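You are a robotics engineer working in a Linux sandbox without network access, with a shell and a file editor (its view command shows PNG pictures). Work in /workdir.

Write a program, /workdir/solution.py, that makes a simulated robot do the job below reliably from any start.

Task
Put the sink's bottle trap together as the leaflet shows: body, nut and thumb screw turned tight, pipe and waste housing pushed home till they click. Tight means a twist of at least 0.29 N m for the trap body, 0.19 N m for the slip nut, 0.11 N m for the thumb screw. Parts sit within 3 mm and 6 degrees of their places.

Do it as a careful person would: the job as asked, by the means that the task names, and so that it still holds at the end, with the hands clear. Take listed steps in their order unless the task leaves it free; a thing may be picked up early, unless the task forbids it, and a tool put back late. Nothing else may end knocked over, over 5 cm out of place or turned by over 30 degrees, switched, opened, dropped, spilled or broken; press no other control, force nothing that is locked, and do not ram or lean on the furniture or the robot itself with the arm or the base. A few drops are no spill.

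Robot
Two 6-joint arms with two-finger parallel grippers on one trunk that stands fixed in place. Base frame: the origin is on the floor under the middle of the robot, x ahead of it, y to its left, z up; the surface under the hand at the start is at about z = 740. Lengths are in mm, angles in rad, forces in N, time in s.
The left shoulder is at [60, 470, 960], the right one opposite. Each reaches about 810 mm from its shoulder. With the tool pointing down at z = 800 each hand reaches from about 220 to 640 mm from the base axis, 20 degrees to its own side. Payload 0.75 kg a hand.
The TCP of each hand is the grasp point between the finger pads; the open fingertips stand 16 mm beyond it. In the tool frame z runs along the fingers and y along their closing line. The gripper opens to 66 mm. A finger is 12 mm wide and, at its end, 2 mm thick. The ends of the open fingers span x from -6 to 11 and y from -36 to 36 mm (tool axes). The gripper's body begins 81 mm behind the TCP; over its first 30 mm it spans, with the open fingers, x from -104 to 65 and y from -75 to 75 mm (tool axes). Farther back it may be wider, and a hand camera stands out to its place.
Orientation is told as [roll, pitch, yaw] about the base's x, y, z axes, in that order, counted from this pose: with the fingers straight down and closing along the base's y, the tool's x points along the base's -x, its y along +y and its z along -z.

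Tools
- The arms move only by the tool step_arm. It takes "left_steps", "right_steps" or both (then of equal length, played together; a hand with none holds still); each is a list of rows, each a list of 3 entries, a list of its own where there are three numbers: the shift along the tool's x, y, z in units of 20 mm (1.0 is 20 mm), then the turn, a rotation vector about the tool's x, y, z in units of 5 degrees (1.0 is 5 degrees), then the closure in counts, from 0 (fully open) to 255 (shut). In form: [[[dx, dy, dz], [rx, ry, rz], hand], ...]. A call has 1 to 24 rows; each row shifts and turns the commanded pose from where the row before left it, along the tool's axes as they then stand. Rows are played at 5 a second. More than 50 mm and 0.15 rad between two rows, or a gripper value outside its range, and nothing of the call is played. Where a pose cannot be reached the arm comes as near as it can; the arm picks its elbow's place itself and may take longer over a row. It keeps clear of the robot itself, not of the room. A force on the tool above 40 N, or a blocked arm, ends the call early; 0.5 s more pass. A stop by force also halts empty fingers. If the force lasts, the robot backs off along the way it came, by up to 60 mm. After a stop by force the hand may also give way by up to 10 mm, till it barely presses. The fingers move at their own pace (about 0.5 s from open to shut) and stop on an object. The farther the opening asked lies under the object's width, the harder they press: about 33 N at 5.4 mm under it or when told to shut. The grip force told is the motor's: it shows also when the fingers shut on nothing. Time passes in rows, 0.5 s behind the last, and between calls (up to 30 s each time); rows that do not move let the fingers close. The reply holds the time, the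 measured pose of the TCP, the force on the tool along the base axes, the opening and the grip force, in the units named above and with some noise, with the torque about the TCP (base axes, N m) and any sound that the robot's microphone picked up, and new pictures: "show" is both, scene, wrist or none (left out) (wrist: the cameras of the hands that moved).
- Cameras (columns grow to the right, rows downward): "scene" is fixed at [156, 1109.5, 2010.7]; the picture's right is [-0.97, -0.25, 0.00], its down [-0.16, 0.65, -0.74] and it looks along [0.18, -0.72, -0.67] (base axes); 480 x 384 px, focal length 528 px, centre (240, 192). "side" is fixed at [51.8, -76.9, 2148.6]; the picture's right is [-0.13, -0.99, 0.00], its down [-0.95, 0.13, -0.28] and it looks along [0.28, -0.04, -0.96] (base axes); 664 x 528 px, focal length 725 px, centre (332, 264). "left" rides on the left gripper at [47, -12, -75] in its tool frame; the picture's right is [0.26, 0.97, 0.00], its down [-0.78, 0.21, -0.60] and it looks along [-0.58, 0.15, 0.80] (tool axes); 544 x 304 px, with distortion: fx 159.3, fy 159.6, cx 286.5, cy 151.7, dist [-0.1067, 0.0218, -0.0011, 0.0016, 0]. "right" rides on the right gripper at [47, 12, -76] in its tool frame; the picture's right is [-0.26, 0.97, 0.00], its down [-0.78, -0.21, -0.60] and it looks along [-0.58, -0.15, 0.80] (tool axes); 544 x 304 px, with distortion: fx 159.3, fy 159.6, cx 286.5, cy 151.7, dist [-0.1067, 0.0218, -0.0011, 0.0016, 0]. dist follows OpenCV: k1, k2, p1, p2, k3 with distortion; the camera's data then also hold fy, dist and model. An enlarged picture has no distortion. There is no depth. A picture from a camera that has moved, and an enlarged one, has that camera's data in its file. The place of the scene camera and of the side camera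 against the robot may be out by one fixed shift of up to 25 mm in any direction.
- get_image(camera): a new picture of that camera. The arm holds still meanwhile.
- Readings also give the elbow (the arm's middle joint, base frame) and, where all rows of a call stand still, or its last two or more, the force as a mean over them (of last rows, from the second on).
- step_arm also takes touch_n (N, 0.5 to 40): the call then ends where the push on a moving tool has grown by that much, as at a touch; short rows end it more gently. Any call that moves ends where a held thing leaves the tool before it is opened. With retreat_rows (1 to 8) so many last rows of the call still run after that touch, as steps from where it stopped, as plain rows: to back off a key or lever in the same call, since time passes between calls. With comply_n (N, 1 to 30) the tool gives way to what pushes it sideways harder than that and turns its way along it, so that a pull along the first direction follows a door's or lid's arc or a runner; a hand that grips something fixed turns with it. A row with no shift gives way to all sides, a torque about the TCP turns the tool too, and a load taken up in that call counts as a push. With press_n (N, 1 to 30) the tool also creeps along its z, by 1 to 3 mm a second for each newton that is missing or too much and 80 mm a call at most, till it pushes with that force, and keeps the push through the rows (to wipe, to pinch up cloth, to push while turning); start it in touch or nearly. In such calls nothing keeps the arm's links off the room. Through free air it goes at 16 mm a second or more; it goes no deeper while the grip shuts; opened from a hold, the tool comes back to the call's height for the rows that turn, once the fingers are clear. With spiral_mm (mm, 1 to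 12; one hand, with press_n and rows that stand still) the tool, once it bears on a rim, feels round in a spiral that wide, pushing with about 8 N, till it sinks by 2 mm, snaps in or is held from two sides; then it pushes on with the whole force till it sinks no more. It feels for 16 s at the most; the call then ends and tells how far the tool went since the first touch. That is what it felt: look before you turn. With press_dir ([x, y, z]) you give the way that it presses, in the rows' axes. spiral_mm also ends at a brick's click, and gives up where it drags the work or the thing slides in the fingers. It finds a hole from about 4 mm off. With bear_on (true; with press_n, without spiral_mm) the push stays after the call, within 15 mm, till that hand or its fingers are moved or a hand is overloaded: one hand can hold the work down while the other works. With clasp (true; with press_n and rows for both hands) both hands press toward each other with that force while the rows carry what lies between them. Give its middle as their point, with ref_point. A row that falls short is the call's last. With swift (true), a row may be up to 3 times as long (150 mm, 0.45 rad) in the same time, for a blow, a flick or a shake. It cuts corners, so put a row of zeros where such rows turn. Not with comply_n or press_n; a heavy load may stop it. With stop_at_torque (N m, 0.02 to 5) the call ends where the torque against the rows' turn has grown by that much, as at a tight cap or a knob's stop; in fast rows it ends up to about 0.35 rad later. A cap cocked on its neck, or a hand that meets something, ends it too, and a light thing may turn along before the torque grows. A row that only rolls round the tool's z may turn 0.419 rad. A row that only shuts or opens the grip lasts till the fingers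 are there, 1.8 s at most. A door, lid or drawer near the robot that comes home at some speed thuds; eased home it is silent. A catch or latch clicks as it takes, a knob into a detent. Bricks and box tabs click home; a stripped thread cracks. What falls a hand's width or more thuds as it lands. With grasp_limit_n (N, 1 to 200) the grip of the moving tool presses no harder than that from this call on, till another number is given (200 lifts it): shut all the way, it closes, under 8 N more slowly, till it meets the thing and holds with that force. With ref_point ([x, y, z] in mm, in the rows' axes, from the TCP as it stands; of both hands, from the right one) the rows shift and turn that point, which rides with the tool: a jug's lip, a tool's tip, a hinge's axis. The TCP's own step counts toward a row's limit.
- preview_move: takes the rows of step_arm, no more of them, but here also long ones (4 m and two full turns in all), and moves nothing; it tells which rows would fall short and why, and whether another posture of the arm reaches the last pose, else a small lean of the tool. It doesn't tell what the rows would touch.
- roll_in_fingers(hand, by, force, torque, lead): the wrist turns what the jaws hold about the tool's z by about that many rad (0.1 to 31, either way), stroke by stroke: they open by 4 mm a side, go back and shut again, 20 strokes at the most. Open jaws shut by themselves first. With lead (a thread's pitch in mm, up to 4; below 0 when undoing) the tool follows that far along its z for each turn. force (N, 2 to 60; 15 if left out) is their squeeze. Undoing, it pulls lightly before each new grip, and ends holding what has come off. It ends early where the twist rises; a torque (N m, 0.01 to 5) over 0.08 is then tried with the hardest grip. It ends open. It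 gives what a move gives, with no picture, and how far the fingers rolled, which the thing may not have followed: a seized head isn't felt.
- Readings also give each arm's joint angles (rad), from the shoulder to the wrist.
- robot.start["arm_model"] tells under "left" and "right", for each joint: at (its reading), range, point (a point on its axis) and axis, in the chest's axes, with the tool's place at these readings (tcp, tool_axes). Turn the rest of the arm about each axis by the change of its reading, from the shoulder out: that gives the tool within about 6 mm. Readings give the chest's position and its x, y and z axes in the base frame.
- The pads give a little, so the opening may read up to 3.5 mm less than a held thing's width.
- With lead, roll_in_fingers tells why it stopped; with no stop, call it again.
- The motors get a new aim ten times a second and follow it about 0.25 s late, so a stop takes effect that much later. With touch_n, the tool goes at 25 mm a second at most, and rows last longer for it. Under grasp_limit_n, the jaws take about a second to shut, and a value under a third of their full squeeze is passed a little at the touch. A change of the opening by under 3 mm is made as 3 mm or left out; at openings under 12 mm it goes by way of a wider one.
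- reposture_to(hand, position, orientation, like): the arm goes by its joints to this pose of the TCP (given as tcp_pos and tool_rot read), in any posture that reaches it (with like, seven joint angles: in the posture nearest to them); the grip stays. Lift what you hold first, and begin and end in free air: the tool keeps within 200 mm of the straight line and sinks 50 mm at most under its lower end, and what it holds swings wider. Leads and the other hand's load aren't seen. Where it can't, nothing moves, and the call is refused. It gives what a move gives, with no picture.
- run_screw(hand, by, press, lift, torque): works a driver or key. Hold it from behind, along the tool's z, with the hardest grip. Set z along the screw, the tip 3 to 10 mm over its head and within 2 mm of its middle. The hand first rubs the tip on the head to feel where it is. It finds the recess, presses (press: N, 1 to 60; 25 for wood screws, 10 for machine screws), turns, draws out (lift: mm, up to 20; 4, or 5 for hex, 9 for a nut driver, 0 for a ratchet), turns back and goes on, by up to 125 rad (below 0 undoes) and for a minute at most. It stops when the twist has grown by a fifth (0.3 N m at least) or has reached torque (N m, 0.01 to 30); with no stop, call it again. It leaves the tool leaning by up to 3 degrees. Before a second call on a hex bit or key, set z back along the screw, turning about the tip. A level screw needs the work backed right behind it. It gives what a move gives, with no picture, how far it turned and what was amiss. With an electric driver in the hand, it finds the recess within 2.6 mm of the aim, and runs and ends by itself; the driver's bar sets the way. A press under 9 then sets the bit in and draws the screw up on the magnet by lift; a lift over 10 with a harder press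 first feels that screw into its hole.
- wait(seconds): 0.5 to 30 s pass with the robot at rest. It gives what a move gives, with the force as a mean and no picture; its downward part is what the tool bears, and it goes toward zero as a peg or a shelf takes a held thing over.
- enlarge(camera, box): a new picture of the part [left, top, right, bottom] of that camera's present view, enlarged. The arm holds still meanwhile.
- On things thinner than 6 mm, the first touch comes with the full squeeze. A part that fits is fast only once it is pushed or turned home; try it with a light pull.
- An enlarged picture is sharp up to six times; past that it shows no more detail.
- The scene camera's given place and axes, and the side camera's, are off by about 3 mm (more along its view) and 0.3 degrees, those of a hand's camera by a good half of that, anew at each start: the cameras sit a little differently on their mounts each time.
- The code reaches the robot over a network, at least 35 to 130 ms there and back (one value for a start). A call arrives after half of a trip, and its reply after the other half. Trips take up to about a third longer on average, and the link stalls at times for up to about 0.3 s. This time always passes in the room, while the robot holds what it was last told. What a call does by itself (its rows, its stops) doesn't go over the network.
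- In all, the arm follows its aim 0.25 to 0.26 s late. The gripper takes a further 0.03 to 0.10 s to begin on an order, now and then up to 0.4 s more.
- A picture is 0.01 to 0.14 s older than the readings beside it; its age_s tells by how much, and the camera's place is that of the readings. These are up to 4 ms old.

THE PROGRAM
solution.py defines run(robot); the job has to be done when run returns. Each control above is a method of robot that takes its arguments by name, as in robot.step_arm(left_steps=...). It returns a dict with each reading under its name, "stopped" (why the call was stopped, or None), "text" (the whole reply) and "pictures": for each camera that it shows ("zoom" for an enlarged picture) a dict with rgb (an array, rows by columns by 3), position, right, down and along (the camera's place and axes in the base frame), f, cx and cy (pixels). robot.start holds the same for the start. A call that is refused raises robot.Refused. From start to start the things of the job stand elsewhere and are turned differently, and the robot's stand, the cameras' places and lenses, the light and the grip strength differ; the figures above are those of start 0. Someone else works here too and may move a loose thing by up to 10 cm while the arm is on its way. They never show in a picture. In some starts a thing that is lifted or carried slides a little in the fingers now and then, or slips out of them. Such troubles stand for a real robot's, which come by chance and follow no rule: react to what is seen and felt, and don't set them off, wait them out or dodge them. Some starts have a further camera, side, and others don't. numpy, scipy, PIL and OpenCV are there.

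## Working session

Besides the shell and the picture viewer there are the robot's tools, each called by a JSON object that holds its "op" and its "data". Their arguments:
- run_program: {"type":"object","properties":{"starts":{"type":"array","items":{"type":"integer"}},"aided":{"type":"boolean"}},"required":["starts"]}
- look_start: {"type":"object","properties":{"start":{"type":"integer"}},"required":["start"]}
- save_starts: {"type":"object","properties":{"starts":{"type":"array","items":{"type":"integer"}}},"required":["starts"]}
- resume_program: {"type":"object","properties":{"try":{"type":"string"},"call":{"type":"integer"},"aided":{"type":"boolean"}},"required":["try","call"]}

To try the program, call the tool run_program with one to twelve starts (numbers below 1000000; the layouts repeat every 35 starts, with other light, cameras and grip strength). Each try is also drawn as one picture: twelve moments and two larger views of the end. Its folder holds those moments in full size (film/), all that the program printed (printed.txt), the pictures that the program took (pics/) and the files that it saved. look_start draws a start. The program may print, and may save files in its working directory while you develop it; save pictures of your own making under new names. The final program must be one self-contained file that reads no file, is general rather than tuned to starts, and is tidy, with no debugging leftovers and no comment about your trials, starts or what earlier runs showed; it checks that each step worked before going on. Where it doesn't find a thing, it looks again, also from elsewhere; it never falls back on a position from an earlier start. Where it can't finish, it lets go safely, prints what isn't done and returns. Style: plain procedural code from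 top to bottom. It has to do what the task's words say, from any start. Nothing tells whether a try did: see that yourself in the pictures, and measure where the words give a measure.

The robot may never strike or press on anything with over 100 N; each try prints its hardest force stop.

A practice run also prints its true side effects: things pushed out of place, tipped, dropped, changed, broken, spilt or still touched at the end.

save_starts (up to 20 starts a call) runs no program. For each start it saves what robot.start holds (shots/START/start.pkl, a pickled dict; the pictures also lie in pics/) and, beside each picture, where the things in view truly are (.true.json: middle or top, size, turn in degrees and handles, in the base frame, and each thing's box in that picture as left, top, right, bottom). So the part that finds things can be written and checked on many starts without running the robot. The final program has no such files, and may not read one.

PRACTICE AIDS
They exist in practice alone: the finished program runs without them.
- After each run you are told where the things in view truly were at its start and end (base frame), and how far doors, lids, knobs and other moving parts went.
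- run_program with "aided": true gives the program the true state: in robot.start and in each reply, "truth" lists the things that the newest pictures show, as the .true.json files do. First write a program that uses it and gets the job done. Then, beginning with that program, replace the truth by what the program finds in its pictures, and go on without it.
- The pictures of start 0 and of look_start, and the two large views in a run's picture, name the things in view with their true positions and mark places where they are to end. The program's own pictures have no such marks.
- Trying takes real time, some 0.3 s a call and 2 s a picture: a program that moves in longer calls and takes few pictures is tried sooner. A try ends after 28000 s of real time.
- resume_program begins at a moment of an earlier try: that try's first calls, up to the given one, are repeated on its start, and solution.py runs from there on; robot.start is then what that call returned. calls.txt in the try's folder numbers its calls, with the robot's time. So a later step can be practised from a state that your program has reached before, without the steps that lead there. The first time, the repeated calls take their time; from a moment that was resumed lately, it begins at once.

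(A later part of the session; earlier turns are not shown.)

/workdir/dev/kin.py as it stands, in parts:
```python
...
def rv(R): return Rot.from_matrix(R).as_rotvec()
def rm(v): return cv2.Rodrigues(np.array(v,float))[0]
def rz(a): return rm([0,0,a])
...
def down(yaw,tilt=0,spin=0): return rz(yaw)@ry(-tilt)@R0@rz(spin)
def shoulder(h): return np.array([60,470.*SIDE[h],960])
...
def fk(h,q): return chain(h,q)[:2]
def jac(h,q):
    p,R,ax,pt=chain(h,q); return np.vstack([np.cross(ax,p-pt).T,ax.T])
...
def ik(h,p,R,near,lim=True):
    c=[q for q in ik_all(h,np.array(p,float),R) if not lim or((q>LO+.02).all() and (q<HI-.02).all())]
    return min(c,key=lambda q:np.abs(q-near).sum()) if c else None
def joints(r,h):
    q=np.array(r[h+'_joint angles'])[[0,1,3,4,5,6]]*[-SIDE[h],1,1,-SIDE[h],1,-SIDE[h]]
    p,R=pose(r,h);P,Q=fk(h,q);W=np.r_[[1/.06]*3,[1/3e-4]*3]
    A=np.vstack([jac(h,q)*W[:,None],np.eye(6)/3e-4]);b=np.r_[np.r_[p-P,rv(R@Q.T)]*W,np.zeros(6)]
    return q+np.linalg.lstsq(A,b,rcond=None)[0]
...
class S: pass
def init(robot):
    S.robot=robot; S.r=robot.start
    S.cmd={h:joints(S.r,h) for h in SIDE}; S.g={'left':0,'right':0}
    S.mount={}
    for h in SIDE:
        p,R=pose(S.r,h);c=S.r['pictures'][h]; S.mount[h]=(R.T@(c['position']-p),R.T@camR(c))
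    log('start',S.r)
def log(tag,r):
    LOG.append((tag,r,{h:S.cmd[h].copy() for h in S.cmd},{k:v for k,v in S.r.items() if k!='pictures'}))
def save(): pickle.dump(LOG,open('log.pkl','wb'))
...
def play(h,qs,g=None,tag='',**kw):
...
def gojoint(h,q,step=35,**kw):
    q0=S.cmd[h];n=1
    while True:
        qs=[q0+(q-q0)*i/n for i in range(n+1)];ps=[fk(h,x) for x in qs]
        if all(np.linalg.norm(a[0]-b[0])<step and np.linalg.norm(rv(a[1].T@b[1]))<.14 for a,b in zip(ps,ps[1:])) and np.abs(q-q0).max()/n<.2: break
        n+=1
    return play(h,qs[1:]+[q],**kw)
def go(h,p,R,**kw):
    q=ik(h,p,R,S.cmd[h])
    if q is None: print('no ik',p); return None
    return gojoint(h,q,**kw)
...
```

View /workdir/tmp/m1.png

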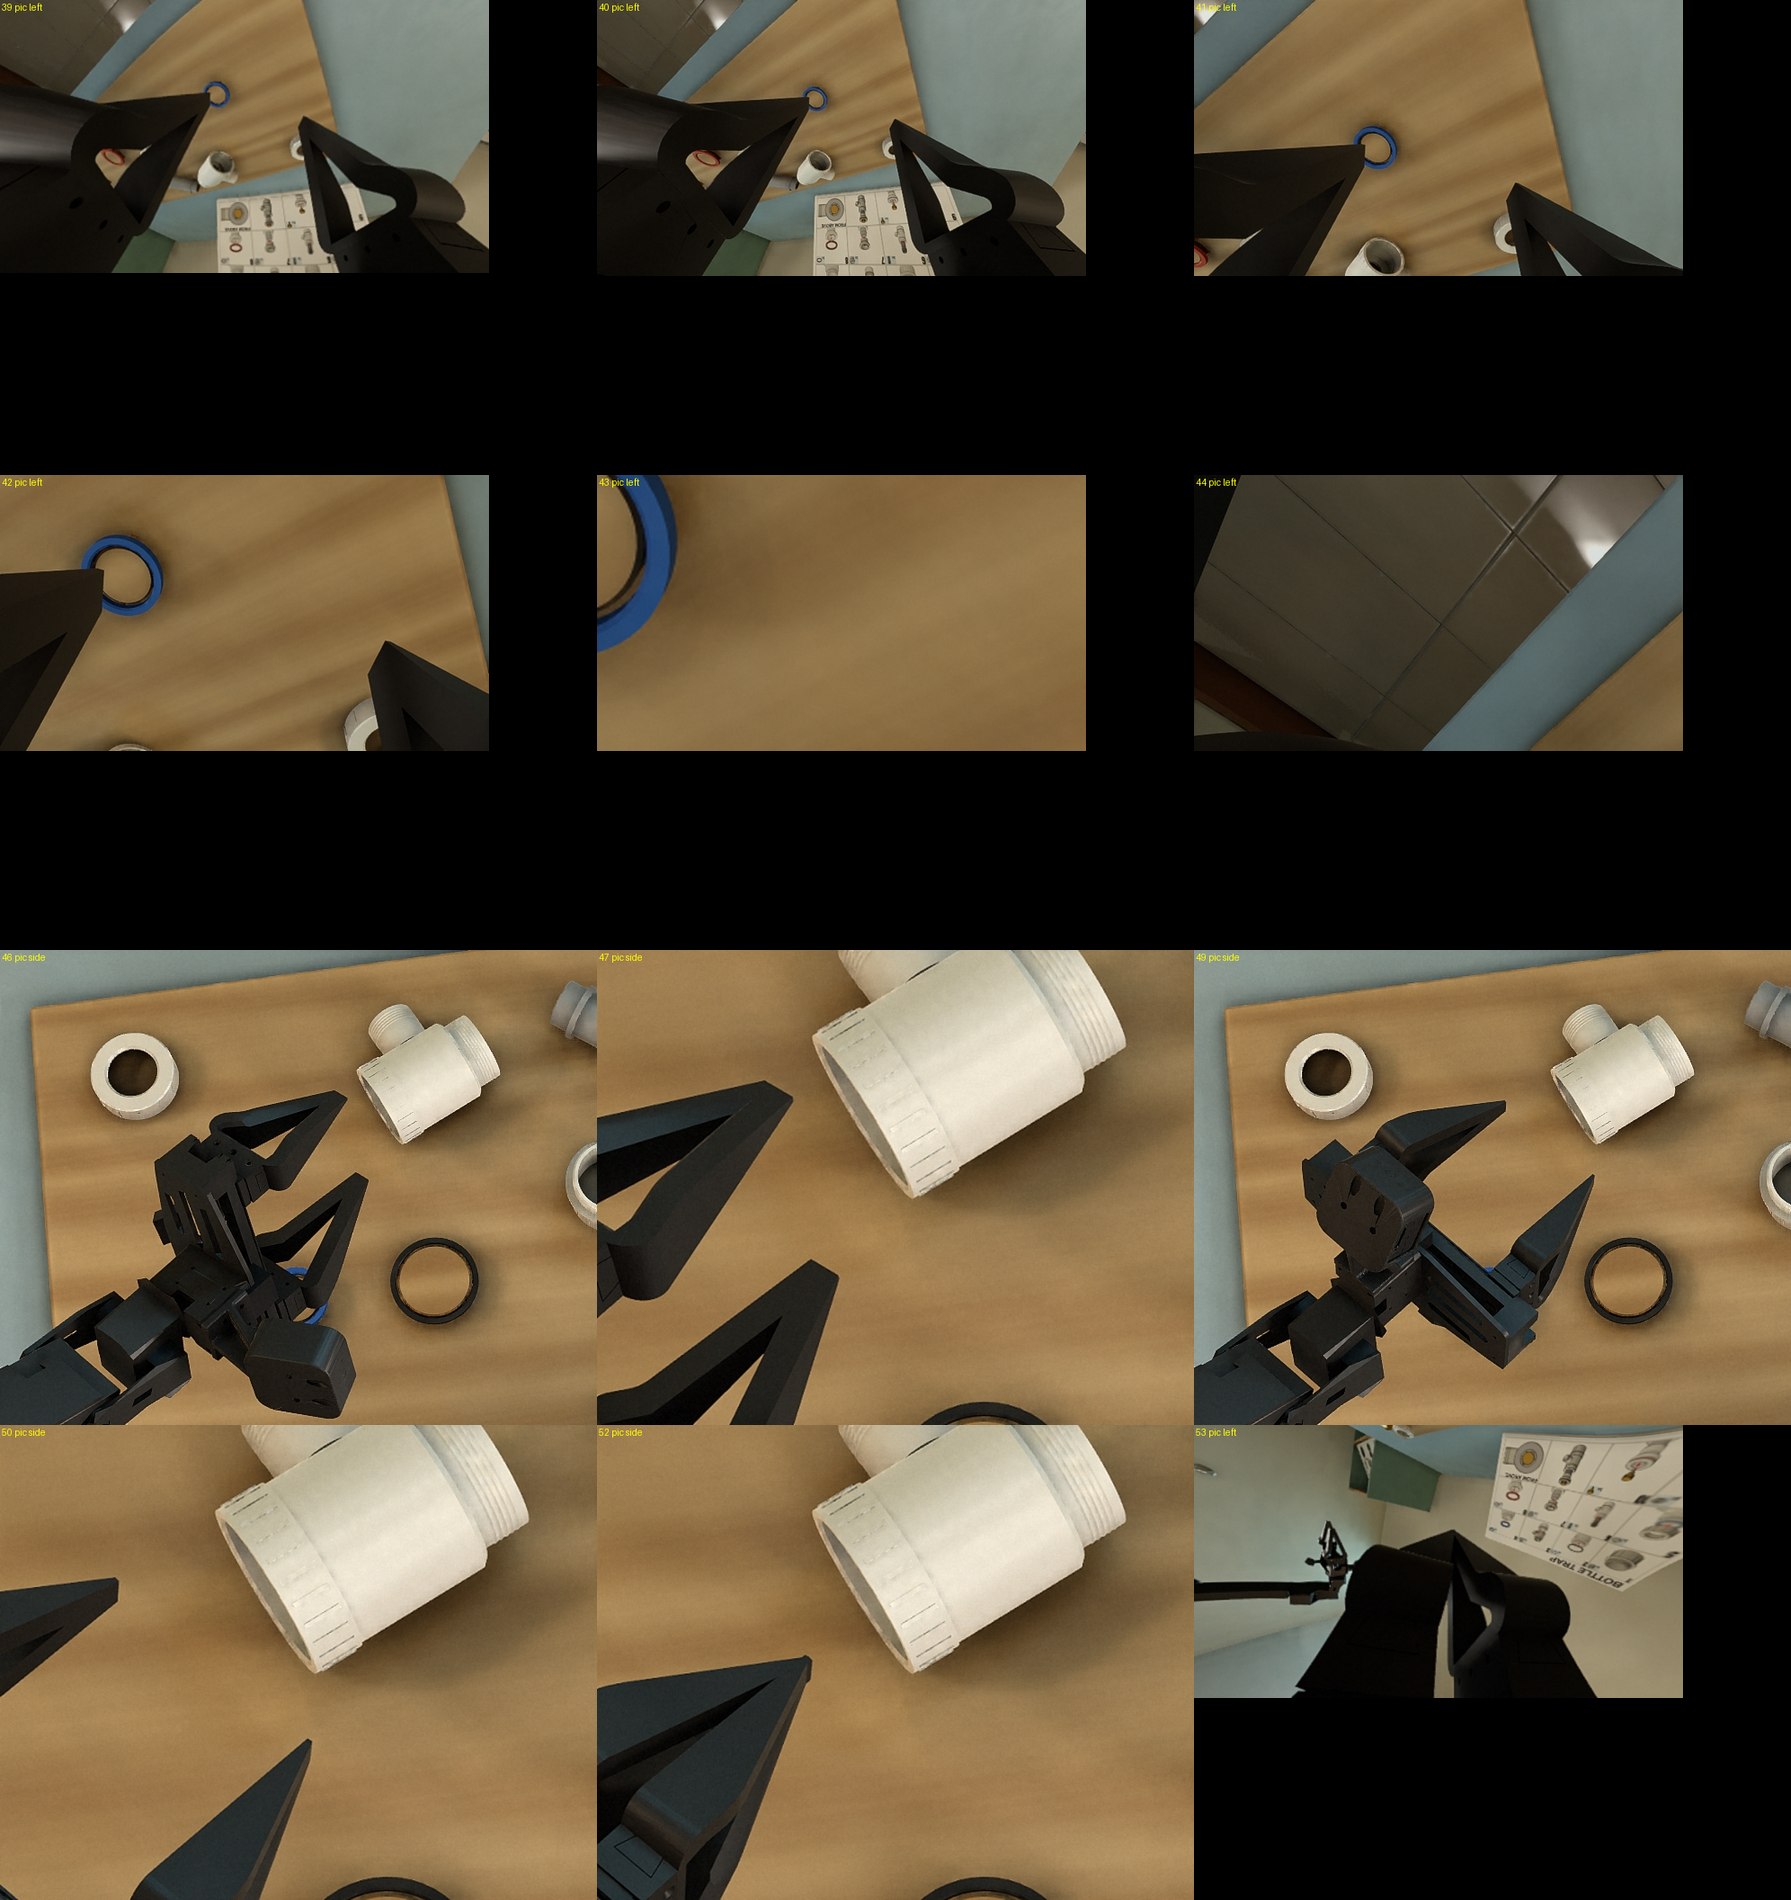

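```bash
cd /workdir && tail -22 solution.py; cat > tmp/b1.py <<'E'
import sys;sys.path.insert(0,'/workdir/dev')
from kin import *
np.set_printoptions(linewidth=200,suppress=True,precision=2)
for run in('008_start0','008_start9'):
    L=pickle.load(open(f'runs/{run}/log.pkl','rb'))
    D=[]
    for tag,r,cmd,_ in L:
        if not tag.startswith('move'): continue
        h=tag.split()[1];q=joints(r,h);tau=jac(h,q).T@np.r_[np.array(r[h+'_force'])/1000,r[h+'_moment']]
        D.append((h,q,cmd[h],tau,tag))
    h=D[-1][0];D=[d for d in D if d[0]==h]
    lag=np.array([d[2]-d[1] for d in D]);tau=np.array([d[3] for d in D])
    for j in range(6):
        c=np.polyfit(lag[:,j],tau[:,j],1);print(j,c,'res mrad',np.std(tau[:,j]-np.polyval(c,lag[:,j]))/abs(c[0])*1000,'sd lag',lag[:,j].std()*1000)
    if run=='008_start0':
        print(len(D));print(L[-1][1]['text'])
        for d in D[-64:-20]: print(d[4][-6:],(d[1]-D[1][1])*1000,(d[2]-D[1][2])*1000,d[3])
E
python tmp/b1.py
```

```text
    if cam in SIDE:
        p,R=pose(S.r,cam);t,M=S.mount[cam];M=R@M
        c.update(position=p+R@t,right=M[:,0],down=M[:,1],along=M[:,2])
    return c
def zoom_at(cam,P,rad,tag=''):
    c=cam_now(cam);d=np.random.RandomState(0).randn(200,3);d/=np.linalg.norm(d,axis=1)[:,None]
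    uv=project(c,np.array(P)+rad*d);H,W=c['rgb'].shape[:2]
    return pic(cam,np.r_[np.clip(uv.min(0),0,[W-20,H-20]),np.clip(uv.max(0),20,[W,H])],tag)
def truth(r=None): return {t['name']:t for t in (r or S.robot.start)['truth']}
def bearing(h,p): d=np.array(p)-shoulder(h); return np.arctan2(d[1],d[0])
def rep(h,tag=''): pass
def run(robot):
    init(robot); h='right'; t0=time.time()
    try:
        q=ik(h,[400,-200,900],down(.6),S.cmd[h]); gojoint(h,q); play(h,[q]*5)
        for j in (0,3,4,2):
            for d in [1]*18+[-1]*18:
                play(h,[S.cmd[h]+d*.0012*np.eye(6)[j]],tag=f'j{j}')
        print(time.time()-t0,S.r['time']);t0=time.time()
        for i in range(4): play(h,[S.cmd[h]]*24)
        print(time.time()-t0,S.r['time'])
    finally: save()
0 [-32.18  -0.02] res mrad 6.856892267980157 sd lag 3.2136174333415
1 [-145.89   -0.71] res mrad 3.2933152341131375 sd lag 0.7788925975152897
2 [-257.64    1.39] res mrad 3.733632449131475 sd lag 2.6162634024334634
3 [-5.24  0.06] res mrad 20.009047325219164 sd lag 2.4916904824508386
4 [-104.69   -0.43] res mrad 4.663973743453816 sd lag 3.593357681175804
5 [-6.15 -0.01] res mrad 6.962020346872454 sd lag 2.724992836162709
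150
time: 137.1
left_tcp_pos: [349.9, 43.4, 971.1]
left_tool_rot: [0.02, 0.014, -0.005]
left_force: [-0.6, -0.1, -0.2]
left_mean force: [-0.03, 0.05, 0.17]
left_moment: [-0.01, -0.02, -0.02]
left_gripper_width: 66.0
left_grip_force: 0.1
left_joint angles: [0.974, 0.609, 0.0, 0.967, 0.002, 1.59, 0.967]
left_elbow: [183.9, 288.1, 1172.0]
right_tcp_pos: [401.3, -201.2, 899.7]
right_tool_rot: [-0.008, 0.007, 0.6]
right_force: [-1.3, -1.4, -0.7]
right_mean force: [-1.74, -1.11, 0.13]
right_moment: [0.0, 0.02, -0.03]
right_gripper_width: 66.0
right_grip_force: 0.0
right_joint angles: [0.67, 0.36, 0.0, 1.625, -0.009, 1.166, 0.073]
right_elbow: [186.0, -369.9, 1219.9]
right joints allow a turn about the tool's z of: [2.967, -3.142]
chest position: [-0.1, -0.0, 960.0]
chest axes: [[1.0, 0.0, 0.0], [0.0, 1.0, 0.0], [0.0, 0.0, 1.0]]
ght j4 [ -2.7    1.89  10.88   3.91   7.36 -14.14] [ 0.   0.   0.   0.  15.6  0. ] [0.03 0.06 0.21 0.01 0.11 0.03]
ght j4 [ -2.77   2.02  10.69   3.95   9.27 -14.19] [ 0.   0.   0.   0.  16.8  0. ] [-0.18  0.05  1.14 -0.04  0.7   0.04]
ght j4 [ -2.77   2.02  10.69   3.95   9.27 -14.19] [ 0.  0.  0.  0. 18.  0.] [-0.15 -0.04  0.74 -0.03  0.51  0.04]
ght j4 [ -2.77   2.02  10.69   3.95   9.27 -14.19] [ 0.   0.   0.   0.  19.2  0. ] [-0.    0.02  0.81  0.02  0.51  0.01]
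ght j4 [ -2.77   2.02  10.69   3.95   9.27 -14.19] [ 0.   0.   0.   0.  20.4  0. ] [-0.33 -0.45 -0.79 -0.15 -0.35  0.05]
ght j4 [ -2.77   2.02  10.69   3.95   9.27 -14.19] [ 0.   0.   0.   0.  21.6  0. ] [ 0.44  0.12 -0.25  0.18 -0.22 -0.01]
ght j4 [ -2.89   1.96  10.79   3.9    9.31 -14.24] [ 0.   0.   0.   0.  20.4  0. ] [-0.01  0.19  0.7  -0.    0.36  0.03]
ght j4 [ -2.77   2.02  10.69   3.95   9.27 -14.19] [ 0.   0.   0.   0.  19.2  0. ] [ 0.05 -0.15  0.57  0.03  0.44  0.05]
ght j4 [ -2.87   2.1   10.56   3.91   9.22 -14.23] [ 0.  0.  0.  0. 18.  0.] [0.19 0.22 0.65 0.09 0.31 0.02]
ght j4 [ -2.87   2.1   10.56   3.91   9.22 -14.23] [ 0.   0.   0.   0.  16.8  0. ] [-0.05 -0.02  0.35  0.02  0.21  0.07]
ght j4 [ -2.87   2.1   10.56   3.91   9.22 -14.23] [ 0.   0.   0.   0.  15.6  0. ] [ 0.2  -0.22  0.31  0.08  0.31  0.03]
ght j4 [ -2.87   2.17  10.3    3.91   9.75 -14.23] [ 0.   0.   0.   0.  14.4  0. ] [0.17 0.38 0.78 0.06 0.35 0.01]
ght j4 [ -3.09   2.41   9.85   3.82  10.   -14.32] [ 0.   0.   0.   0.  13.2  0. ] [-0.12  0.22  1.29  0.04  0.86  0.04]
ght j4 [ -3.11   2.83   9.42   2.79   6.78 -14.13] [ 0.  0.  0.  0. 12.  0.] [ 0.04 -0.23  0.3   0.06  0.37 -0.02]
ght j4 [ -3.11   2.83   9.42   2.79   6.78 -14.13] [ 0.   0.   0.   0.  10.8  0. ] [-0.13  0.23  0.47 -0.06  0.32 -0.07]
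ght j4 [ -3.11   2.83   9.42   2.79   6.78 -14.13] [0.  0.  0.  0.  9.6 0. ] [ 0.07 -0.16  0.39  0.05  0.38 -0.  ]
ght j4 [ -2.99   2.9    9.32   2.84   6.74 -14.07] [0.  0.  0.  0.  8.4 0. ] [ 0.09 -0.14  0.35  0.11  0.36  0.02]
ght j4 [ -3.08   3.53   8.74   2.8    6.84 -14.11] [0.  0.  0.  0.  7.2 0. ] [-0.21  0.17  0.27 -0.06  0.16 -0.  ]
ght j4 [ -2.7    3.22   9.24   1.63   3.04 -14.18] [0. 0. 0. 0. 6. 0.] [-0.2  -0.26 -0.6  -0.1  -0.27 -0.03]
ght j4 [ -2.7    3.22   9.24   1.63   3.04 -14.18] [0.  0.  0.  0.  4.8 0. ] [-0.    0.1   0.49  0.01  0.31 -0.04]
ght j4 [ -2.7    2.51   9.64   1.63   3.   -14.18] [0.  0.  0.  0.  3.6 0. ] [ 0.23  0.69  1.1   0.1   0.46 -0.01]
ght j4 [ -2.67   3.21   8.96   1.64   3.06 -14.17] [0.  0.  0.  0.  2.4 0. ] [ 0.24  0.87  1.92  0.13  0.91 -0.03]
ght j4 [ -2.77   3.13   8.79   1.6    3.11 -14.21] [0.  0.  0.  0.  1.2 0. ] [-0.17  0.54  1.8  -0.04  0.97  0.  ]
ght j4 [ -2.42   3.13   8.53  -0.44   2.33 -14.13] [0. 0. 0. 0. 0. 0.] [ 0.24  0.37  0.85  0.13  0.52 -0.04]
ght j2 [ -2.69   3.39   8.06  -0.65  -0.84 -14.21] [0.  0.  1.2 0.  0.  0. ] [-0.16 -0.22 -0.36 -0.05 -0.09 -0.04]
ght j2 [ -2.59   3.32   8.19  -0.61  -0.79 -14.17] [0.  0.  2.4 0.  0.  0. ] [-0.05 -0.19 -0.5  -0.04 -0.21 -0.06]
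ght j2 [ -2.59   3.32   8.19  -0.61  -0.79 -14.17] [0.  0.  3.6 0.  0.  0. ] [-0.45 -0.22 -0.47 -0.2  -0.18 -0.04]
ght j2 [ -2.88   3.77   9.98  -0.79  -5.26 -14.26] [0.  0.  4.8 0.  0.  0. ] [ 0.06 -1.06 -2.32  0.06 -1.1  -0.  ]
ght j2 [ -2.91   3.64  10.78  -0.8   -6.33 -14.27] [0. 0. 6. 0. 0. 0.] [-0.4  -0.67 -1.83 -0.13 -0.9   0.01]
ght j2 [ -2.74   2.78  15.12  -0.74 -10.57 -14.19] [0.  0.  7.2 0.  0.  0. ] [-0.22 -0.46 -2.01 -0.08 -1.14 -0.02]
ght j2 [ -2.65   2.86  15.29  -0.7  -10.62 -14.14] [0.  0.  8.4 0.  0.  0. ] [-0.31 -0.89 -2.11 -0.13 -1.01 -0.02]
ght j2 [ -2.43   3.51  19.23  -0.54 -12.09 -14.06] [0.  0.  9.6 0.  0.  0. ] [ 0.11 -0.7  -2.3   0.05 -1.26 -0.02]
ght j2 [ -2.45   2.38  21.31  -0.55 -13.83 -14.06] [ 0.   0.  10.8  0.   0.   0. ] [ 0.18 -0.68 -2.23  0.04 -1.32 -0.01]
ght j2 [ -2.48   2.39  21.58  -0.56 -13.85 -14.07] [ 0.  0. 12.  0.  0.  0.] [-0.23 -0.33 -1.94 -0.16 -1.24 -0.02]
ght j2 [ -2.73   2.33  21.45   2.83  -1.88 -14.43] [ 0.   0.  13.2  0.   0.   0. ] [0.16 0.14 0.32 0.04 0.13 0.04]
ght j2 [ -2.79   2.14  21.75   2.75  -3.75 -14.43] [ 0.   0.  14.4  0.   0.   0. ] [ 0.3  -0.13 -0.96  0.09 -0.53  0.02]
ght j2 [ -2.69   2.07  21.88   2.79  -3.7  -14.39] [ 0.   0.  15.6  0.   0.   0. ] [-0.03 -0.33 -1.68 -0.03 -1.03  0.01]
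ght j2 [ -2.76   2.23  21.89   2.73  -4.82 -14.41] [ 0.   0.  16.8  0.   0.   0. ] [ 0.39 -0.42 -1.83  0.12 -1.01 -0.01]
ght j2 [ -2.82   2.07  23.71   2.64  -8.7  -14.41] [ 0.  0. 18.  0.  0.  0.] [ 0.22 -0.96 -2.27  0.08 -1.12  0.05]
ght j2 [ -2.92   2.14  27.01   2.66  -9.19 -14.46] [ 0.   0.  19.2  0.   0.   0. ] [-0.01 -0.69 -2.19 -0.02 -1.19  0.02]
ght j2 [ -2.96   1.9   28.38   2.92 -10.15 -14.04] [ 0.   0.  20.4  0.   0.   0. ] [ 0.06 -0.91 -2.43  0.01 -1.24  0.03]
ght j2 [ -3.09   1.84  28.49   2.87 -10.11 -14.09] [ 0.   0.  21.6  0.   0.   0. ] [-0.37 -0.83 -2.03 -0.16 -1.03  0.03]
ght j2 [ -3.11   1.85  28.77   2.86 -10.13 -14.1 ] [ 0.   0.  20.4  0.   0.   0. ] [-0.19 -0.68 -1.42 -0.09 -0.71  0.  ]
ght j2 [ -3.04   1.78  28.61   2.89  -8.93 -14.07] [ 0.   0.  19.2  0.   0.   0. ] [-0.2  -0.52 -1.39 -0.14 -0.83  0.01]
0 [-31.04   0.05] res mrad 7.638815133957493 sd lag 3.313633633086222
1 [-14.89   0.14] res mrad 30.30776005692902 sd lag 2.9013988714281385
2 [-231.75    0.  ] res mrad 4.485253546045019 sd lag 2.588295169137792
3 [-6.72  0.01] res mrad 17.406170058941417 sd lag 2.359378873705408
4 [-95.01  -0.32] res mrad 5.955401424263439 sd lag 3.6746478399799622
5 [-5.87  0.04] res mrad 7.900908266939677 sd lag 1.219689565734364
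```

```bash
cd /workdir && cat > tmp/b2.py <<'E'
import sys;sys.path.insert(0,'/workdir/dev')
from kin import *
np.set_printoptions(linewidth=200,suppress=True,precision=2)
L=pickle.load(open(f'runs/008_start0/log.pkl','rb'))
D=[]
for tag,r,cmd,_ in L:
    if not tag.startswith('move'): continue
    h=tag.split()[1];q=joints(r,h);p,R=fk(h,q);P,Q=fk(h,cmd[h]);B=rz(.67).T
    D.append((tag,B@p,B@P,B@rv(R@down(.6).T)*1000,B@rv(Q@down(.6).T)*1000,B@r[h+'_force'],B@r[h+'_moment'],r['time']))
for d in D[-44:-4]: print(d[0][-3:],d[7],d[1]-D[1][2],d[2]-D[1][2],d[3].round(1),d[4].round(1),d[5].round(1),d[6])
E
python tmp/b2.py
```

```text
 j4 85.5 [-1.18 -0.76 -0.63] [-0.72 -0.    0.  ] [-6.1 12.8  1.4] [-0.   3.6 -0. ] [-2.4  0.5 -1.3] [ 0.01 -0.02  0.01]
 j4 86.3 [-1.01 -0.75 -0.74] [-0.48 -0.    0.  ] [-6.1 12.9  1.4] [-0.   2.4 -0. ] [-5.   0.5 -1.5] [ 0.05 -0.08  0.03]
 j4 87.1 [-0.96 -0.8  -0.66] [-0.24 -0.    0.  ] [-6.1 12.7  1.4] [-0.   1.2  0. ] [-5.3 -0.4 -0.7] [ 0.03 -0.09  0.  ]
 j4 87.8 [-0.72 -1.02 -0.59] [0. 0. 0.] [-8.  11.7  2.5] [-0. -0. -0.] [-2.   0.5 -0.3] [0.07 0.11 0.04]
 j2 88.6 [ 0.04 -1.17 -0.58] [-0.39 -0.   -0.33] [-8.2  8.3  2.4] [-0.   1.2  0. ] [ 0.9 -0.5  0.6] [0.06 0.09 0.04]
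 j2 89.4 [-0.   -1.13 -0.59] [-0.77 -0.   -0.66] [-8.2  8.4  2.4] [-0.   2.4 -0. ] [ 1.5 -0.3  0.4] [0.03 0.08 0.06]
 j2 90.2 [-0.   -1.13 -0.59] [-1.16 -0.   -0.99] [-8.2  8.4  2.4] [-0.   3.6  0. ] [ 1.3 -1.1  0.5] [0.03 0.08 0.04]
 j2 90.9 [ 0.29 -1.28 -1.28] [-1.54 -0.   -1.31] [-8.3  6.2  2.3] [-0.   4.8  0. ] [6.  0.1 1.8] [0.05 0.09 0.  ]
 j2 91.7 [ 0.25 -1.29 -1.44] [-1.93 -0.   -1.64] [-8.3  5.8  2.3] [-0.  6. -0.] [ 5.2 -0.9  1.1] [ 0.04  0.13 -0.01]
 j2 92.5 [-0.24 -1.21 -2.26] [-2.32 -0.   -1.97] [-8.2  5.   2.4] [-0.   7.2 -0. ] [ 6.2 -0.6  0.4] [0.04 0.1  0.02]
 j2 93.2 [-0.29 -1.16 -2.34] [-2.7  -0.   -2.29] [-8.2  5.2  2.5] [-0.   8.4 -0. ] [ 5.6 -0.8  1.5] [0.03 0.12 0.02]
 j2 94.0 [-1.31 -1.03 -3.69] [-3.09 -0.   -2.62] [-8.   8.3  2.5] [-0.   9.6 -0. ] [6.7 0.2 0.8] [0.03 0.08 0.02]
 j2 94.8 [-1.56 -1.05 -3.77] [-3.48 -0.   -2.95] [-8.   7.5  2.5] [-0.  10.8 -0. ] [6.3 0.4 0.5] [-0.02 -0.06  0.01]
 j2 95.6 [-1.65 -1.06 -3.85] [-3.87 -0.   -3.27] [-8.1  7.8  2.5] [-0. 12.  0.] [ 6.  -0.6 -0.2] [-0.04 -0.03  0.02]
 j2 96.3 [-4.   -0.56 -3.76] [-4.26 -0.   -3.59] [-5.  19.6  1.2] [-0.  13.2 -0. ] [-0.9  0.5 -0.3] [-0.07 -0.05 -0.04]
 j2 97.1 [-3.71 -0.6  -3.77] [-4.65 -0.01 -3.92] [-5.1 17.8  1.2] [-0.  14.4 -0. ] [3.3 0.7 0.1] [-0.06  0.12 -0.02]
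 j2 97.9 [-3.76 -0.55 -3.77] [-5.04 -0.01 -4.24] [-5.  17.9  1.2] [-0.  15.6  0. ] [ 5.2 -0.   0. ] [-0.02  0.   -0.01]
 j2 98.6 [-3.55 -0.59 -3.85] [-5.43 -0.01 -4.57] [-5.1 17.   1.2] [-0.  16.8 -0. ] [5.7 0.9 0.4] [-0.03  0.12  0.01]
 j2 99.4 [-3.35 -0.63 -4.28] [-5.82 -0.01 -4.89] [-5.2 14.8  1.2] [-0. 18. -0.] [6.  0.6 1.5] [-0.06  0.07 -0.05]
 j2 100.2 [-4.33 -0.67 -5.2 ] [-6.21 -0.01 -5.21] [-5.1 17.7  1.2] [-0.  19.2  0. ] [6.3 0.  0.8] [-0.03  0.06 -0.02]
 j2 101.0 [-4.57 -0.64 -5.47] [-6.6  -0.01 -5.53] [-4.9 17.8  0.6] [-0.  20.4  0. ] [6.7 0.2 1.3] [-0.03  0.09 -0.03]
 j2 101.7 [-4.61 -0.7  -5.47] [-6.99 -0.01 -5.85] [-5.  17.9  0.5] [-0.  21.6 -0. ] [ 5.4 -0.8  1.2] [-0.03  0.03 -0.03]
 j2 102.5 [-4.7  -0.72 -5.55] [-6.6  -0.01 -5.53] [-5.  18.2  0.5] [-0.  20.4  0. ] [ 3.5 -0.5  1. ] [-0.   -0.02  0.  ]
 j2 103.3 [-4.88 -0.68 -5.48] [-6.21 -0.01 -5.21] [-4.9 19.2  0.6] [-0.  19.2  0. ] [ 3.6 -0.4  0.4] [-0.07 -0.11 -0.01]
 j2 104.0 [-5.05 -0.52 -5.66] [-5.82 -0.01 -4.89] [-4.8 20.6  0.7] [-0. 18. -0.] [0.7 0.4 0.7] [ 0.   -0.09  0.  ]
 j2 104.8 [-5.42 -0.49 -5.58] [-5.43 -0.01 -4.57] [-4.7 22.5  0.7] [-0.  16.8 -0. ] [-2.6 -0.1 -0.7] [-0.06 -0.09  0.04]
 j2 105.6 [-5.99 -0.51 -5.54] [-5.04 -0.01 -4.24] [-4.8 25.   1.2] [-0.  15.6  0. ] [-2.   0.9 -2.1] [-0.02 -0.07  0.  ]
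 j2 106.3 [-6.13 -0.52 -5.38] [-4.65 -0.01 -3.92] [-4.8 25.8  1.2] [-0.  14.4 -0. ] [-3.9  0.  -0.7] [-0.02 -0.1  -0.01]
 j2 107.1 [-6.36 -0.51 -5.26] [-4.26 -0.   -3.59] [-4.6 27.   0.6] [-0.  13.2 -0. ] [-7.2  0.5 -1.6] [-0.02 -0.09 -0.02]
 j2 107.9 [-5.62 -0.57 -4.65] [-3.87 -0.   -3.27] [-4.7 25.2  0.6] [-0. 12.  0.] [-7.1  0.2 -0.9] [-0.03 -0.05 -0.06]
 j2 108.7 [-5.53 -0.61 -4.4 ] [-3.48 -0.   -2.95] [-4.8 25.4  0.5] [-0.  10.8 -0. ] [-7.9  0.4 -1.3] [-0.   -0.09 -0.07]
 j2 109.4 [-4.27 -1.25 -4.13] [-3.09 -0.   -2.62] [-8.3 19.5  0.4] [-0.   9.6 -0. ] [-1.1 -1.6 -0.1] [0.01 0.07 0.04]
 j2 110.2 [-3.31 -1.44 -3.97] [-2.7  -0.   -2.29] [-9.3 15.1  0.7] [-0.   8.4 -0. ] [-0.8  0.4 -1.1] [ 0.07 -0.09  0.03]
 j2 111.0 [-3.31 -1.44 -3.97] [-2.32 -0.   -1.97] [-9.3 15.1  0.7] [-0.   7.2 -0. ] [-1.2 -0.4 -0.5] [ 0.06 -0.1   0.05]
 j2 111.8 [-3.6  -1.4  -3.89] [-1.93 -0.   -1.64] [-9.2 16.7  0.7] [-0.  6. -0.] [-4.3 -0.3 -1.4] [ 0.   -0.06 -0.01]
 j2 112.5 [-3.29 -0.76 -3.81] [-1.54 -0.   -1.31] [-6.2 14.8  0. ] [-0.   4.8  0. ] [-5.1  0.1 -1.6] [-0.08  0.09 -0.05]
 j2 113.3 [-3.15 -0.89 -3.77] [-1.16 -0.   -0.99] [-6.1 14.9 -0.7] [-0.   3.6  0. ] [-4.9 -0.6 -0.8] [-0.07  0.08 -0.05]
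 j2 114.1 [-3.2  -0.89 -3.61] [-0.77 -0.   -0.66] [-6.1 15.5 -0.7] [-0.   2.4 -0. ] [-4.3  0.2 -1.7] [-0.05 -0.1  -0.05]
 j2 114.8 [-2.64 -0.82 -2.87] [-0.39 -0.   -0.33] [-5.9 14.8  0.8] [-0.   1.2  0. ] [-6.2  1.7 -2. ] [-0.04 -0.08 -0.06]
 j2 115.6 [-1.93 -0.8  -1.63] [0. 0. 0.] [-6.  13.4  0.8] [-0. -0. -0.] [-8.5  0.  -1.6] [-0.08 -0.08 -0.08]
```

```bash
cd /workdir && cat dev/kin.py > solution.py && cat >> solution.py <<'E'
def rep(h,tag=''): pass
def run(robot):
    init(robot); h='right'; rs=np.random.RandomState(1)
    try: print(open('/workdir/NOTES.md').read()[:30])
    except Exception as e: print('no read',e)
    try:
        gojoint('left',np.array([.3,-.2,1.7,0,1.64,0]))
        for k in range(9):
            b=rs.uniform(.5,1.1);d=rs.uniform(430,550);X=shoulder(h)+[d*np.cos(b),d*np.sin(b),0];X[2]=rs.uniform(870,950)
            R=down(b,0,rs.uniform(-1.5,1.5))@rm(rs.randn(3)*.02)
            c=X+[0,0,40];go(h,c,R);out=[]
            g=[1,1.5,.7][k%3]
            for z in (30,22,16,12,9,7,5,4,3,2,1,0,-1,-2):
                p=fk(h,joints(S.r,h))[0];e=X+[0,0,z]-p;c=c+e*[g,g,1]
                play(h,[ik(h,c,R,S.cmd[h])],tag=f't{k}')
                p,Q=fk(h,joints(S.r,h));out.append(np.r_[rz(b).T@(p-X),rz(b).T@rv(Q@R.T)*1000])
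            out=np.array(out);print('gain',g,'d',int(d))
            for i in range(5): print('  ','rtzRP'[i],' '.join(f'{v:5.1f}' for v in out[:,i]))
    finally: save()
E
```

```text
(no output)
```

{"op": "run_program", "data": {"starts": [0]}}

```text
start 0: the program ran to its end; ended at 129 s after 136 calls; force stops 0; side effects: none; picture: runs/009_start0/film.png
truly, at the start (base frame, mm): trap bowl middle [441.0, -137.0, 773.0], turned -108.0 degrees; bowl seal middle [396.0, -16.0, 763.0], turned -90.0 degrees; pipe washer middle [396.0, 74.0, 765.0], turned -90.0 degrees; waste gasket middle [397.0, -276.0, 764.0], turned -90.0 degrees; waste strainer middle [350.0, -445.0, 758.0], turned -138.0 degrees; trap body middle [540.0, -26.0, 777.0], turned 26.0 degrees; slip nut middle [563.0, 165.0, 761.0], turned 123.0 degrees; inlet pipe middle [547.0, -156.0, 770.0], turned 149.0 degrees; waste housing middle [552.0, -381.0, 771.0], turned 104.0 degrees; thumb screw middle [532.0, -473.0, 764.0], turned -20.0 degrees; trap board middle [456.0, -146.0, 754.0], turned -90.0 degrees
truly, at the end (base frame, mm): trap bowl middle [441.0, -137.0, 773.0], turned -108.0 degrees; bowl seal middle [396.0, -16.0, 763.0], turned -90.0 degrees; pipe washer middle [396.0, 74.0, 765.0], turned -90.0 degrees; waste gasket middle [397.0, -276.0, 764.0], turned -90.0 degrees; waste strainer middle [350.0, -445.0, 758.0], turned -138.0 degrees; trap body middle [540.0, -26.0, 777.0], turned 26.0 degrees; slip nut middle [563.0, 165.0, 761.0], turned 123.0 degrees; inlet pipe middle [547.0, -156.0, 770.0], turned 149.0 degrees; waste housing middle [552.0, -381.0, 771.0], turned 104.0 degrees; thumb screw middle [532.0, -473.0, 764.0], turned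 -20.0 degrees; trap board middle [456.0, -146.0, 754.0], turned -90.0 degrees
  1.2   0.5  -1.5  -2.0
   R -15.6 -15.6 -15.8 -15.8 -15.5 -15.4 -15.4 -15.9 -15.9 -15.6 -15.7 -15.3 -15.5 -15.5
   P  -1.8   2.5   6.9   6.4   3.1  -1.8  -1.3  -0.5  -0.3   2.8   3.1   4.8   5.6   6.0
gain 1.5 d 520
   r   2.6  -0.5  -3.0   1.1   2.7  -1.1  -3.0   2.0   3.1  -2.0  -2.5   1.0   2.7  -2.0
   t  -0.2  -0.3  -0.2  -0.1  -0.2  -0.0  -0.2  -0.0  -0.0   0.1   0.1   0.2   0.1   0.1
   z  35.7  12.8  11.8  20.8  11.0  -2.7   2.4  13.7   3.4  -7.0   0.4   8.0   2.7 -11.5
   R  -6.3  -6.5  -6.4  -6.0  -6.1  -6.2  -6.5  -6.2  -5.9  -6.2  -5.6  -5.8  -5.8  -5.8
   P  -5.7  13.1  24.8   8.0   2.2  17.9  27.3   9.4   5.3  22.5  26.7  11.1   2.5  20.5
gain 0.7 d 465
   r   0.4   1.1  -0.0   1.2   0.3  -0.1   0.4   0.2  -1.0  -1.2  -1.5  -2.0  -1.5  -1.1
   t  -1.6  -0.7   0.6   0.6   0.5   0.6   0.8   0.6   0.8   0.7   0.4   0.4   0.4   0.4
   z  30.7  26.5  19.4  16.3   8.6   7.3   4.6   4.0   2.4   2.2  -1.0  -2.1  -1.6  -1.8
   R -13.4 -14.3 -13.6 -14.1 -14.2 -14.2 -14.4 -15.3 -14.5 -14.6 -15.0 -15.0 -14.8 -14.9
   P  19.3   9.6   3.1  -5.6  -5.9  -5.5  -7.2  -7.1  -3.6  -3.5   1.9   6.4   8.1   9.0
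gain 1 d 436
   r   0.6  -0.7   0.5   0.6  -0.3  -0.3  -0.2   0.3   0.5  -1.5  -1.5  -1.8  -0.9  -0.2
   t   1.0  -0.5  -0.6  -0.8  -0.8  -0.8  -0.9  -0.8  -0.7  -0.1  -0.1   0.0   0.1   0.1
   z  31.8  23.6  19.9  12.5   8.4   7.1   4.6   3.8   3.3   1.2   1.0  -1.9  -2.3  -2.3
   R  -9.2  -8.7  -8.4  -7.9  -9.5  -8.8  -8.8  -8.9  -8.9  -8.9  -8.9  -9.0  -8.9  -8.9
   P  10.2   4.6  -6.8  -8.1  -7.3  -8.4  -4.7  -6.7  -7.8  -3.2  -2.8   3.6   6.9   6.4
gain 1.5 d 479
   r   0.5   3.9  -0.9  -0.7   0.4   1.3   0.0  -0.1  -0.3  -0.7  -0.9  -1.9   0.8   1.2
   t   1.6   1.7   1.8  -2.1  -2.1  -1.0   1.0   1.0   1.3   0.6  -0.4  -0.4  -0.6  -0.6
   z  30.1  27.3  13.7  13.1   9.7   8.0   4.5   3.6   2.8   1.1   0.4  -2.3  -1.6  -1.5
   R -16.0 -15.9 -15.8 -15.7 -15.7 -16.1 -16.1 -16.1 -15.9 -16.0 -16.1 -16.5 -16.2 -16.3
   P  13.7   2.0   3.4   1.4   0.3  -1.7  -3.1  -3.7  -3.5  -1.2  -0.1   9.0  10.6   9.6
gain 0.7 d 500
   r  -1.0   2.7   1.2  -0.0   0.6   0.5  -0.1  -0.6  -0.6   0.1   0.5  -0.2  -0.4   0.3
   t  -0.9  -0.7  -0.5  -0.4  -0.3  -0.1   1.1   1.1   1.2   0.9   1.1   1.0   0.9  -0.0
   z  30.1  29.1  13.9  10.7  10.1   7.9   4.8   3.7   3.8   3.7   2.2  -0.7  -0.9  -0.7
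   R -11.7 -12.4 -12.4 -12.3 -12.4 -12.2 -12.2 -12.6 -11.8 -11.8 -12.4 -12.1 -12.0 -12.9
   P  36.2  17.0  19.5  22.8  19.2  18.5  18.8  21.0  20.1  16.3  13.4  14.9  15.1  11.5
```

```bash
cd /workdir && head -3 runs/009_start0/printed.txt; cat dev/kin.py > solution.py && cat >> solution.py <<'E'
def rep(h,tag=''): pass
def run(robot):
    init(robot); h='right'; np.set_printoptions(linewidth=200,suppress=True,precision=1,formatter={'float':lambda v:f'{v:6.1f}'})
    try:
        gojoint('left',np.array([.3,-.2,1.7,0,1.64,0]))
        q=ik(h,[400,-150,900],down(.75),S.cmd[h]); gojoint(h,q); play(h,[q]*5)
        f=open('o.txt','w')
        for j,st in ((2,.004),(1,.005),(4,.004),(2,.012),(1,.015)):
            for d in [1]*6+[0]+[-1]*6+[0]:
                play(h,[S.cmd[h]+d*st*np.eye(6)[j]],tag=f'j{j}')
                print(j,f'{(S.cmd[h]-q)[j]*1000:4.0f}',(joints(S.r,h)-S.cmd[h])*1000,rz(-.75)@S.r[h+'_force'],file=f)
        f.close()
    finally: save()
E
```

```text
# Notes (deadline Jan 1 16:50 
gain 1 d 516
   r   3.2  -0.2   0.9  -0.5  -0.8  -0.8  -0.7  -0.1  -0.2   0.1   0.5   1.5   0.3   0.1
```

{"op": "run_program", "data": {"starts": [0]}}

```text
start 0: the program ran to its end; ended at 64 s after 73 calls; force stops 0; side effects: none; picture: runs/010_start0/film.png
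truly, at the start (base frame, mm): trap bowl middle [441.0, -137.0, 773.0], turned -108.0 degrees; bowl seal middle [396.0, -16.0, 763.0], turned -90.0 degrees; pipe washer middle [396.0, 74.0, 765.0], turned -90.0 degrees; waste gasket middle [397.0, -276.0, 764.0], turned -90.0 degrees; waste strainer middle [350.0, -445.0, 758.0], turned -138.0 degrees; trap body middle [540.0, -26.0, 777.0], turned 26.0 degrees; slip nut middle [563.0, 165.0, 761.0], turned 123.0 degrees; inlet pipe middle [547.0, -156.0, 770.0], turned 149.0 degrees; waste housing middle [552.0, -381.0, 771.0], turned 104.0 degrees; thumb screw middle [532.0, -473.0, 764.0], turned -20.0 degrees; trap board middle [456.0, -146.0, 754.0], turned -90.0 degrees
truly, at the end (base frame, mm): trap bowl middle [441.0, -137.0, 773.0], turned -108.0 degrees; bowl seal middle [396.0, -16.0, 763.0], turned -90.0 degrees; pipe washer middle [396.0, 74.0, 765.0], turned -90.0 degrees; waste gasket middle [397.0, -276.0, 764.0], turned -90.0 degrees; waste strainer middle [350.0, -445.0, 758.0], turned -138.0 degrees; trap body middle [540.0, -26.0, 777.0], turned 26.0 degrees; slip nut middle [563.0, 165.0, 761.0], turned 123.0 degrees; inlet pipe middle [547.0, -156.0, 770.0], turned 149.0 degrees; waste housing middle [552.0, -381.0, 771.0], turned 104.0 degrees; thumb screw middle [532.0, -473.0, 764.0], turned -20.0 degrees; trap board middle [456.0, -146.0, 754.0], turned -90.0 degrees
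```

```bash
cd /workdir && cat runs/010_start0/o.txt
```

```text
2    4 [  -3.4    5.3   -9.1   -9.2   -0.1    5.3] [   2.8   -0.5    1.8]
2    8 [  -3.0    5.2  -10.6   -7.1   -1.2    2.2] [   5.0   -0.5    1.9]
2   12 [  -3.3    5.7  -14.4  -10.1    4.2    2.5] [   3.7   -0.2    2.2]
2   16 [  -2.9    5.2  -13.6   -9.8    3.1    3.7] [   3.2   -0.5    2.1]
2   20 [  -2.6    5.4  -12.4   -9.2    1.0    3.7] [   4.3   -0.3    1.7]
2   24 [  -2.8    5.4  -12.3  -10.7    4.5    3.9] [   0.9   -1.9    1.2]
2   24 [  -3.0    5.7  -12.3  -10.3    5.1    3.7] [   2.4   -0.8    0.6]
2   20 [  -2.9    5.6   -8.2  -10.3    5.1    3.7] [  -0.7   -0.9    0.3]
2   16 [  -2.7    5.7   -4.6  -10.6   11.2    3.9] [  -7.5   -1.1   -0.3]
2   12 [  -2.8    5.7   -0.9   -9.3    9.8    4.6] [  -6.9   -0.3   -2.0]
2    8 [  -3.1    5.7   -5.5   -9.0   15.2    4.4] [  -8.3    0.1    0.1]
2    4 [  -2.5    5.4   -2.5   -8.8    6.4    4.7] [  -0.7   -0.2   -0.7]
2    0 [  -2.5    5.4    1.3   -8.8    6.4    4.7] [  -7.7   -0.3   -1.4]
2    0 [  -2.5    5.4    1.0   -8.8    6.4    4.7] [  -7.3   -0.9   -1.8]
1    5 [  -2.3    1.0    0.2   -8.7    3.4    4.8] [  -3.8    0.6    0.6]
1   10 [  -2.3   -2.3   -0.3   -8.7    4.6    4.8] [  -8.5   -0.6    0.1]
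1   15 [  -2.2   -3.9   -0.1   -8.7    2.5    4.8] [  -5.7    0.2    1.4]
1   20 [  -2.4   -1.6   -0.2   -6.8    5.8    4.4] [  -7.7    0.4   -0.3]
1   25 [  -2.6   -2.6   -0.5   -6.8    3.0    4.3] [  -5.5   -1.0    1.4]
1   30 [  -2.8    1.7   -2.0   -8.8   12.0    4.5] [  -9.9   -1.4   -1.1]
1   30 [  -2.7    1.7   -2.1   -9.0   10.7    4.1] [  -6.3   -0.9   -0.3]
1   25 [  -2.3    6.8   -2.4   -8.8   10.2    4.3] [  -4.7   -0.0   -0.9]
1   20 [  -1.9   11.8   -2.6   -8.9    4.1    5.0] [   3.1   -0.7   -1.4]
1   15 [  -2.0   16.9   -3.0   -8.9    8.1    5.0] [  -1.0   -0.2   -2.9]
1   10 [  -2.0   22.0   -4.2  -12.0    6.8    6.0] [   4.5   -0.6   -2.7]
1    5 [  -1.8   25.5   -3.8  -11.9    8.5    6.0] [   4.3   -0.6   -2.7]
1    0 [  -2.1   25.7   -4.0  -12.0    6.4    5.9] [   4.5   -0.2   -3.2]
1    0 [  -2.1   25.2   -4.0  -12.1    5.9    6.0] [   3.3   -0.2   -3.8]
4    4 [  -2.1   24.7   -4.7  -12.0    2.2    6.0] [   5.3    1.3   -2.1]
4    8 [  -1.7   21.7   -4.1  -11.9   -0.4    6.1] [   4.6   -0.7   -1.3]
4   12 [  -1.7   21.0   -4.3  -11.0    1.0    5.9] [   5.6    0.3   -2.6]
4   16 [  -1.5   20.7   -3.8   -9.9    2.7    5.8] [   3.4   -1.1   -2.2]
4   20 [  -1.2   20.5   -3.7  -10.1   -1.2    7.0] [   7.1   -0.0   -1.7]
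4   24 [  -1.4   20.5   -4.3   -8.8    0.1    5.7] [   6.1   -0.5   -2.4]
4   24 [  -1.2   20.2   -4.1   -9.1    0.3    6.8] [   4.5    0.2   -1.8]
4   20 [  -1.0   20.1   -4.2   -9.2    5.8    6.4] [   2.0    0.2   -2.8]
4   16 [  -1.1   20.1   -4.5   -8.7   13.0    5.8] [  -3.0   -0.1   -2.8]
4   12 [  -1.3   19.2   -3.9   -9.1    2.4    2.3] [   7.4   -0.1   -1.9]
4    8 [  -1.3   19.1   -4.1   -9.1    3.6    2.3] [   5.7   -0.2   -0.4]
4    4 [  -1.6   19.3   -4.5   -8.7    6.5    2.1] [   6.4   -0.5   -2.2]
4    0 [  -1.3   19.1   -4.1   -9.3    6.6    3.9] [   6.8   -0.2   -2.0]
4    0 [  -1.3   18.4   -3.7   -9.3    6.6    3.9] [   4.4    0.0   -1.2]
2   12 [  -0.6   18.5   -5.5   -9.2   -2.5    3.7] [  10.5    0.3   -0.9]
2   24 [  -1.2   18.3  -10.4   -8.9    1.2    3.4] [   9.6    0.1   -1.0]
2   36 [  -0.9   18.3  -12.0   -9.0    3.3    4.1] [   9.0    0.7   -0.3]
2   48 [  -0.8   18.5  -11.9   -9.2    1.5    3.6] [   7.5    0.4   -0.3]
2   60 [  -0.5   17.6   -9.1   -9.0    1.3    3.7] [   9.6    0.1   -0.8]
2   72 [  -0.8   17.6   -8.9   -9.1   -0.3    3.6] [   8.2   -0.1   -0.9]
2   72 [  -0.8   17.2   -8.2   -9.1   -0.5    3.6] [   7.6   -0.5   -0.9]
2   60 [  -1.0   17.5    3.5   -9.2    4.8    3.5] [  -1.6   -0.6   -3.5]
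2   48 [  -0.9   17.0    2.8   -8.7    6.2    3.5] [  -4.2   -0.4   -3.4]
2   36 [  -1.0   16.5    0.6   -9.2    8.5    3.5] [  -4.0   -0.2   -3.1]
2   24 [  -0.6   16.8    0.4   -9.1    8.3    3.7] [  -4.6   -0.1   -2.7]
2   12 [  -0.7   16.1    5.8   -8.2    6.8    3.5] [  -3.1    0.6   -1.9]
2    0 [  -0.5   16.6   10.2   -9.1    1.5    3.8] [  -2.5   -0.5   -3.6]
2    0 [  -0.5   16.2   10.1   -9.1    0.9    3.8] [  -1.7   -0.1   -3.7]
1   15 [  -0.6    0.3    8.9   -8.2   -2.5    3.6] [  -7.0    0.4   -0.2]
1   30 [  -1.1   -4.3    8.5   -5.1   -2.1    3.8] [  -7.7    0.2   -0.1]
1   45 [  -1.0   -2.6    7.1   -8.8   -1.3    3.5] [  -7.5   -1.3    0.6]
1   60 [  -1.0   -4.2    6.2  -10.2   -0.9    3.7] [  -5.2   -0.1    1.4]
1   75 [  -0.8   -5.1    6.5   -8.7   -4.3    2.6] [  -6.7   -0.4    0.7]
1   90 [  -0.9   -2.1    6.0   -7.8    4.1    2.3] [ -10.1    0.3    0.1]
1   90 [  -0.7   -1.6    5.1   -8.7    4.6    2.6] [  -9.9    0.6    0.6]
1   75 [  -0.7   12.8    4.7   -8.7    1.2    2.6] [   0.2    0.2   -2.6]
1   60 [  -0.8   21.6    4.2   -7.8    1.0    2.4] [   4.1   -0.5   -3.2]
1   45 [  -0.5   22.2    3.3   -9.0    3.3    3.7] [   3.3   -0.9   -3.2]
1   30 [  -0.6   24.8    2.9   -9.1    3.6    3.7] [   1.1   -1.2   -3.5]
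1   15 [  -0.8   27.8    3.1  -10.2    3.9    3.8] [  -0.5   -0.7   -4.5]
1   -0 [  -1.1   25.2    2.5   -7.0    4.3    4.1] [   2.0    0.5   -4.3]
1   -0 [  -0.8   23.0    1.8   -6.9    4.0    4.2] [   4.0    0.2   -2.5]
```

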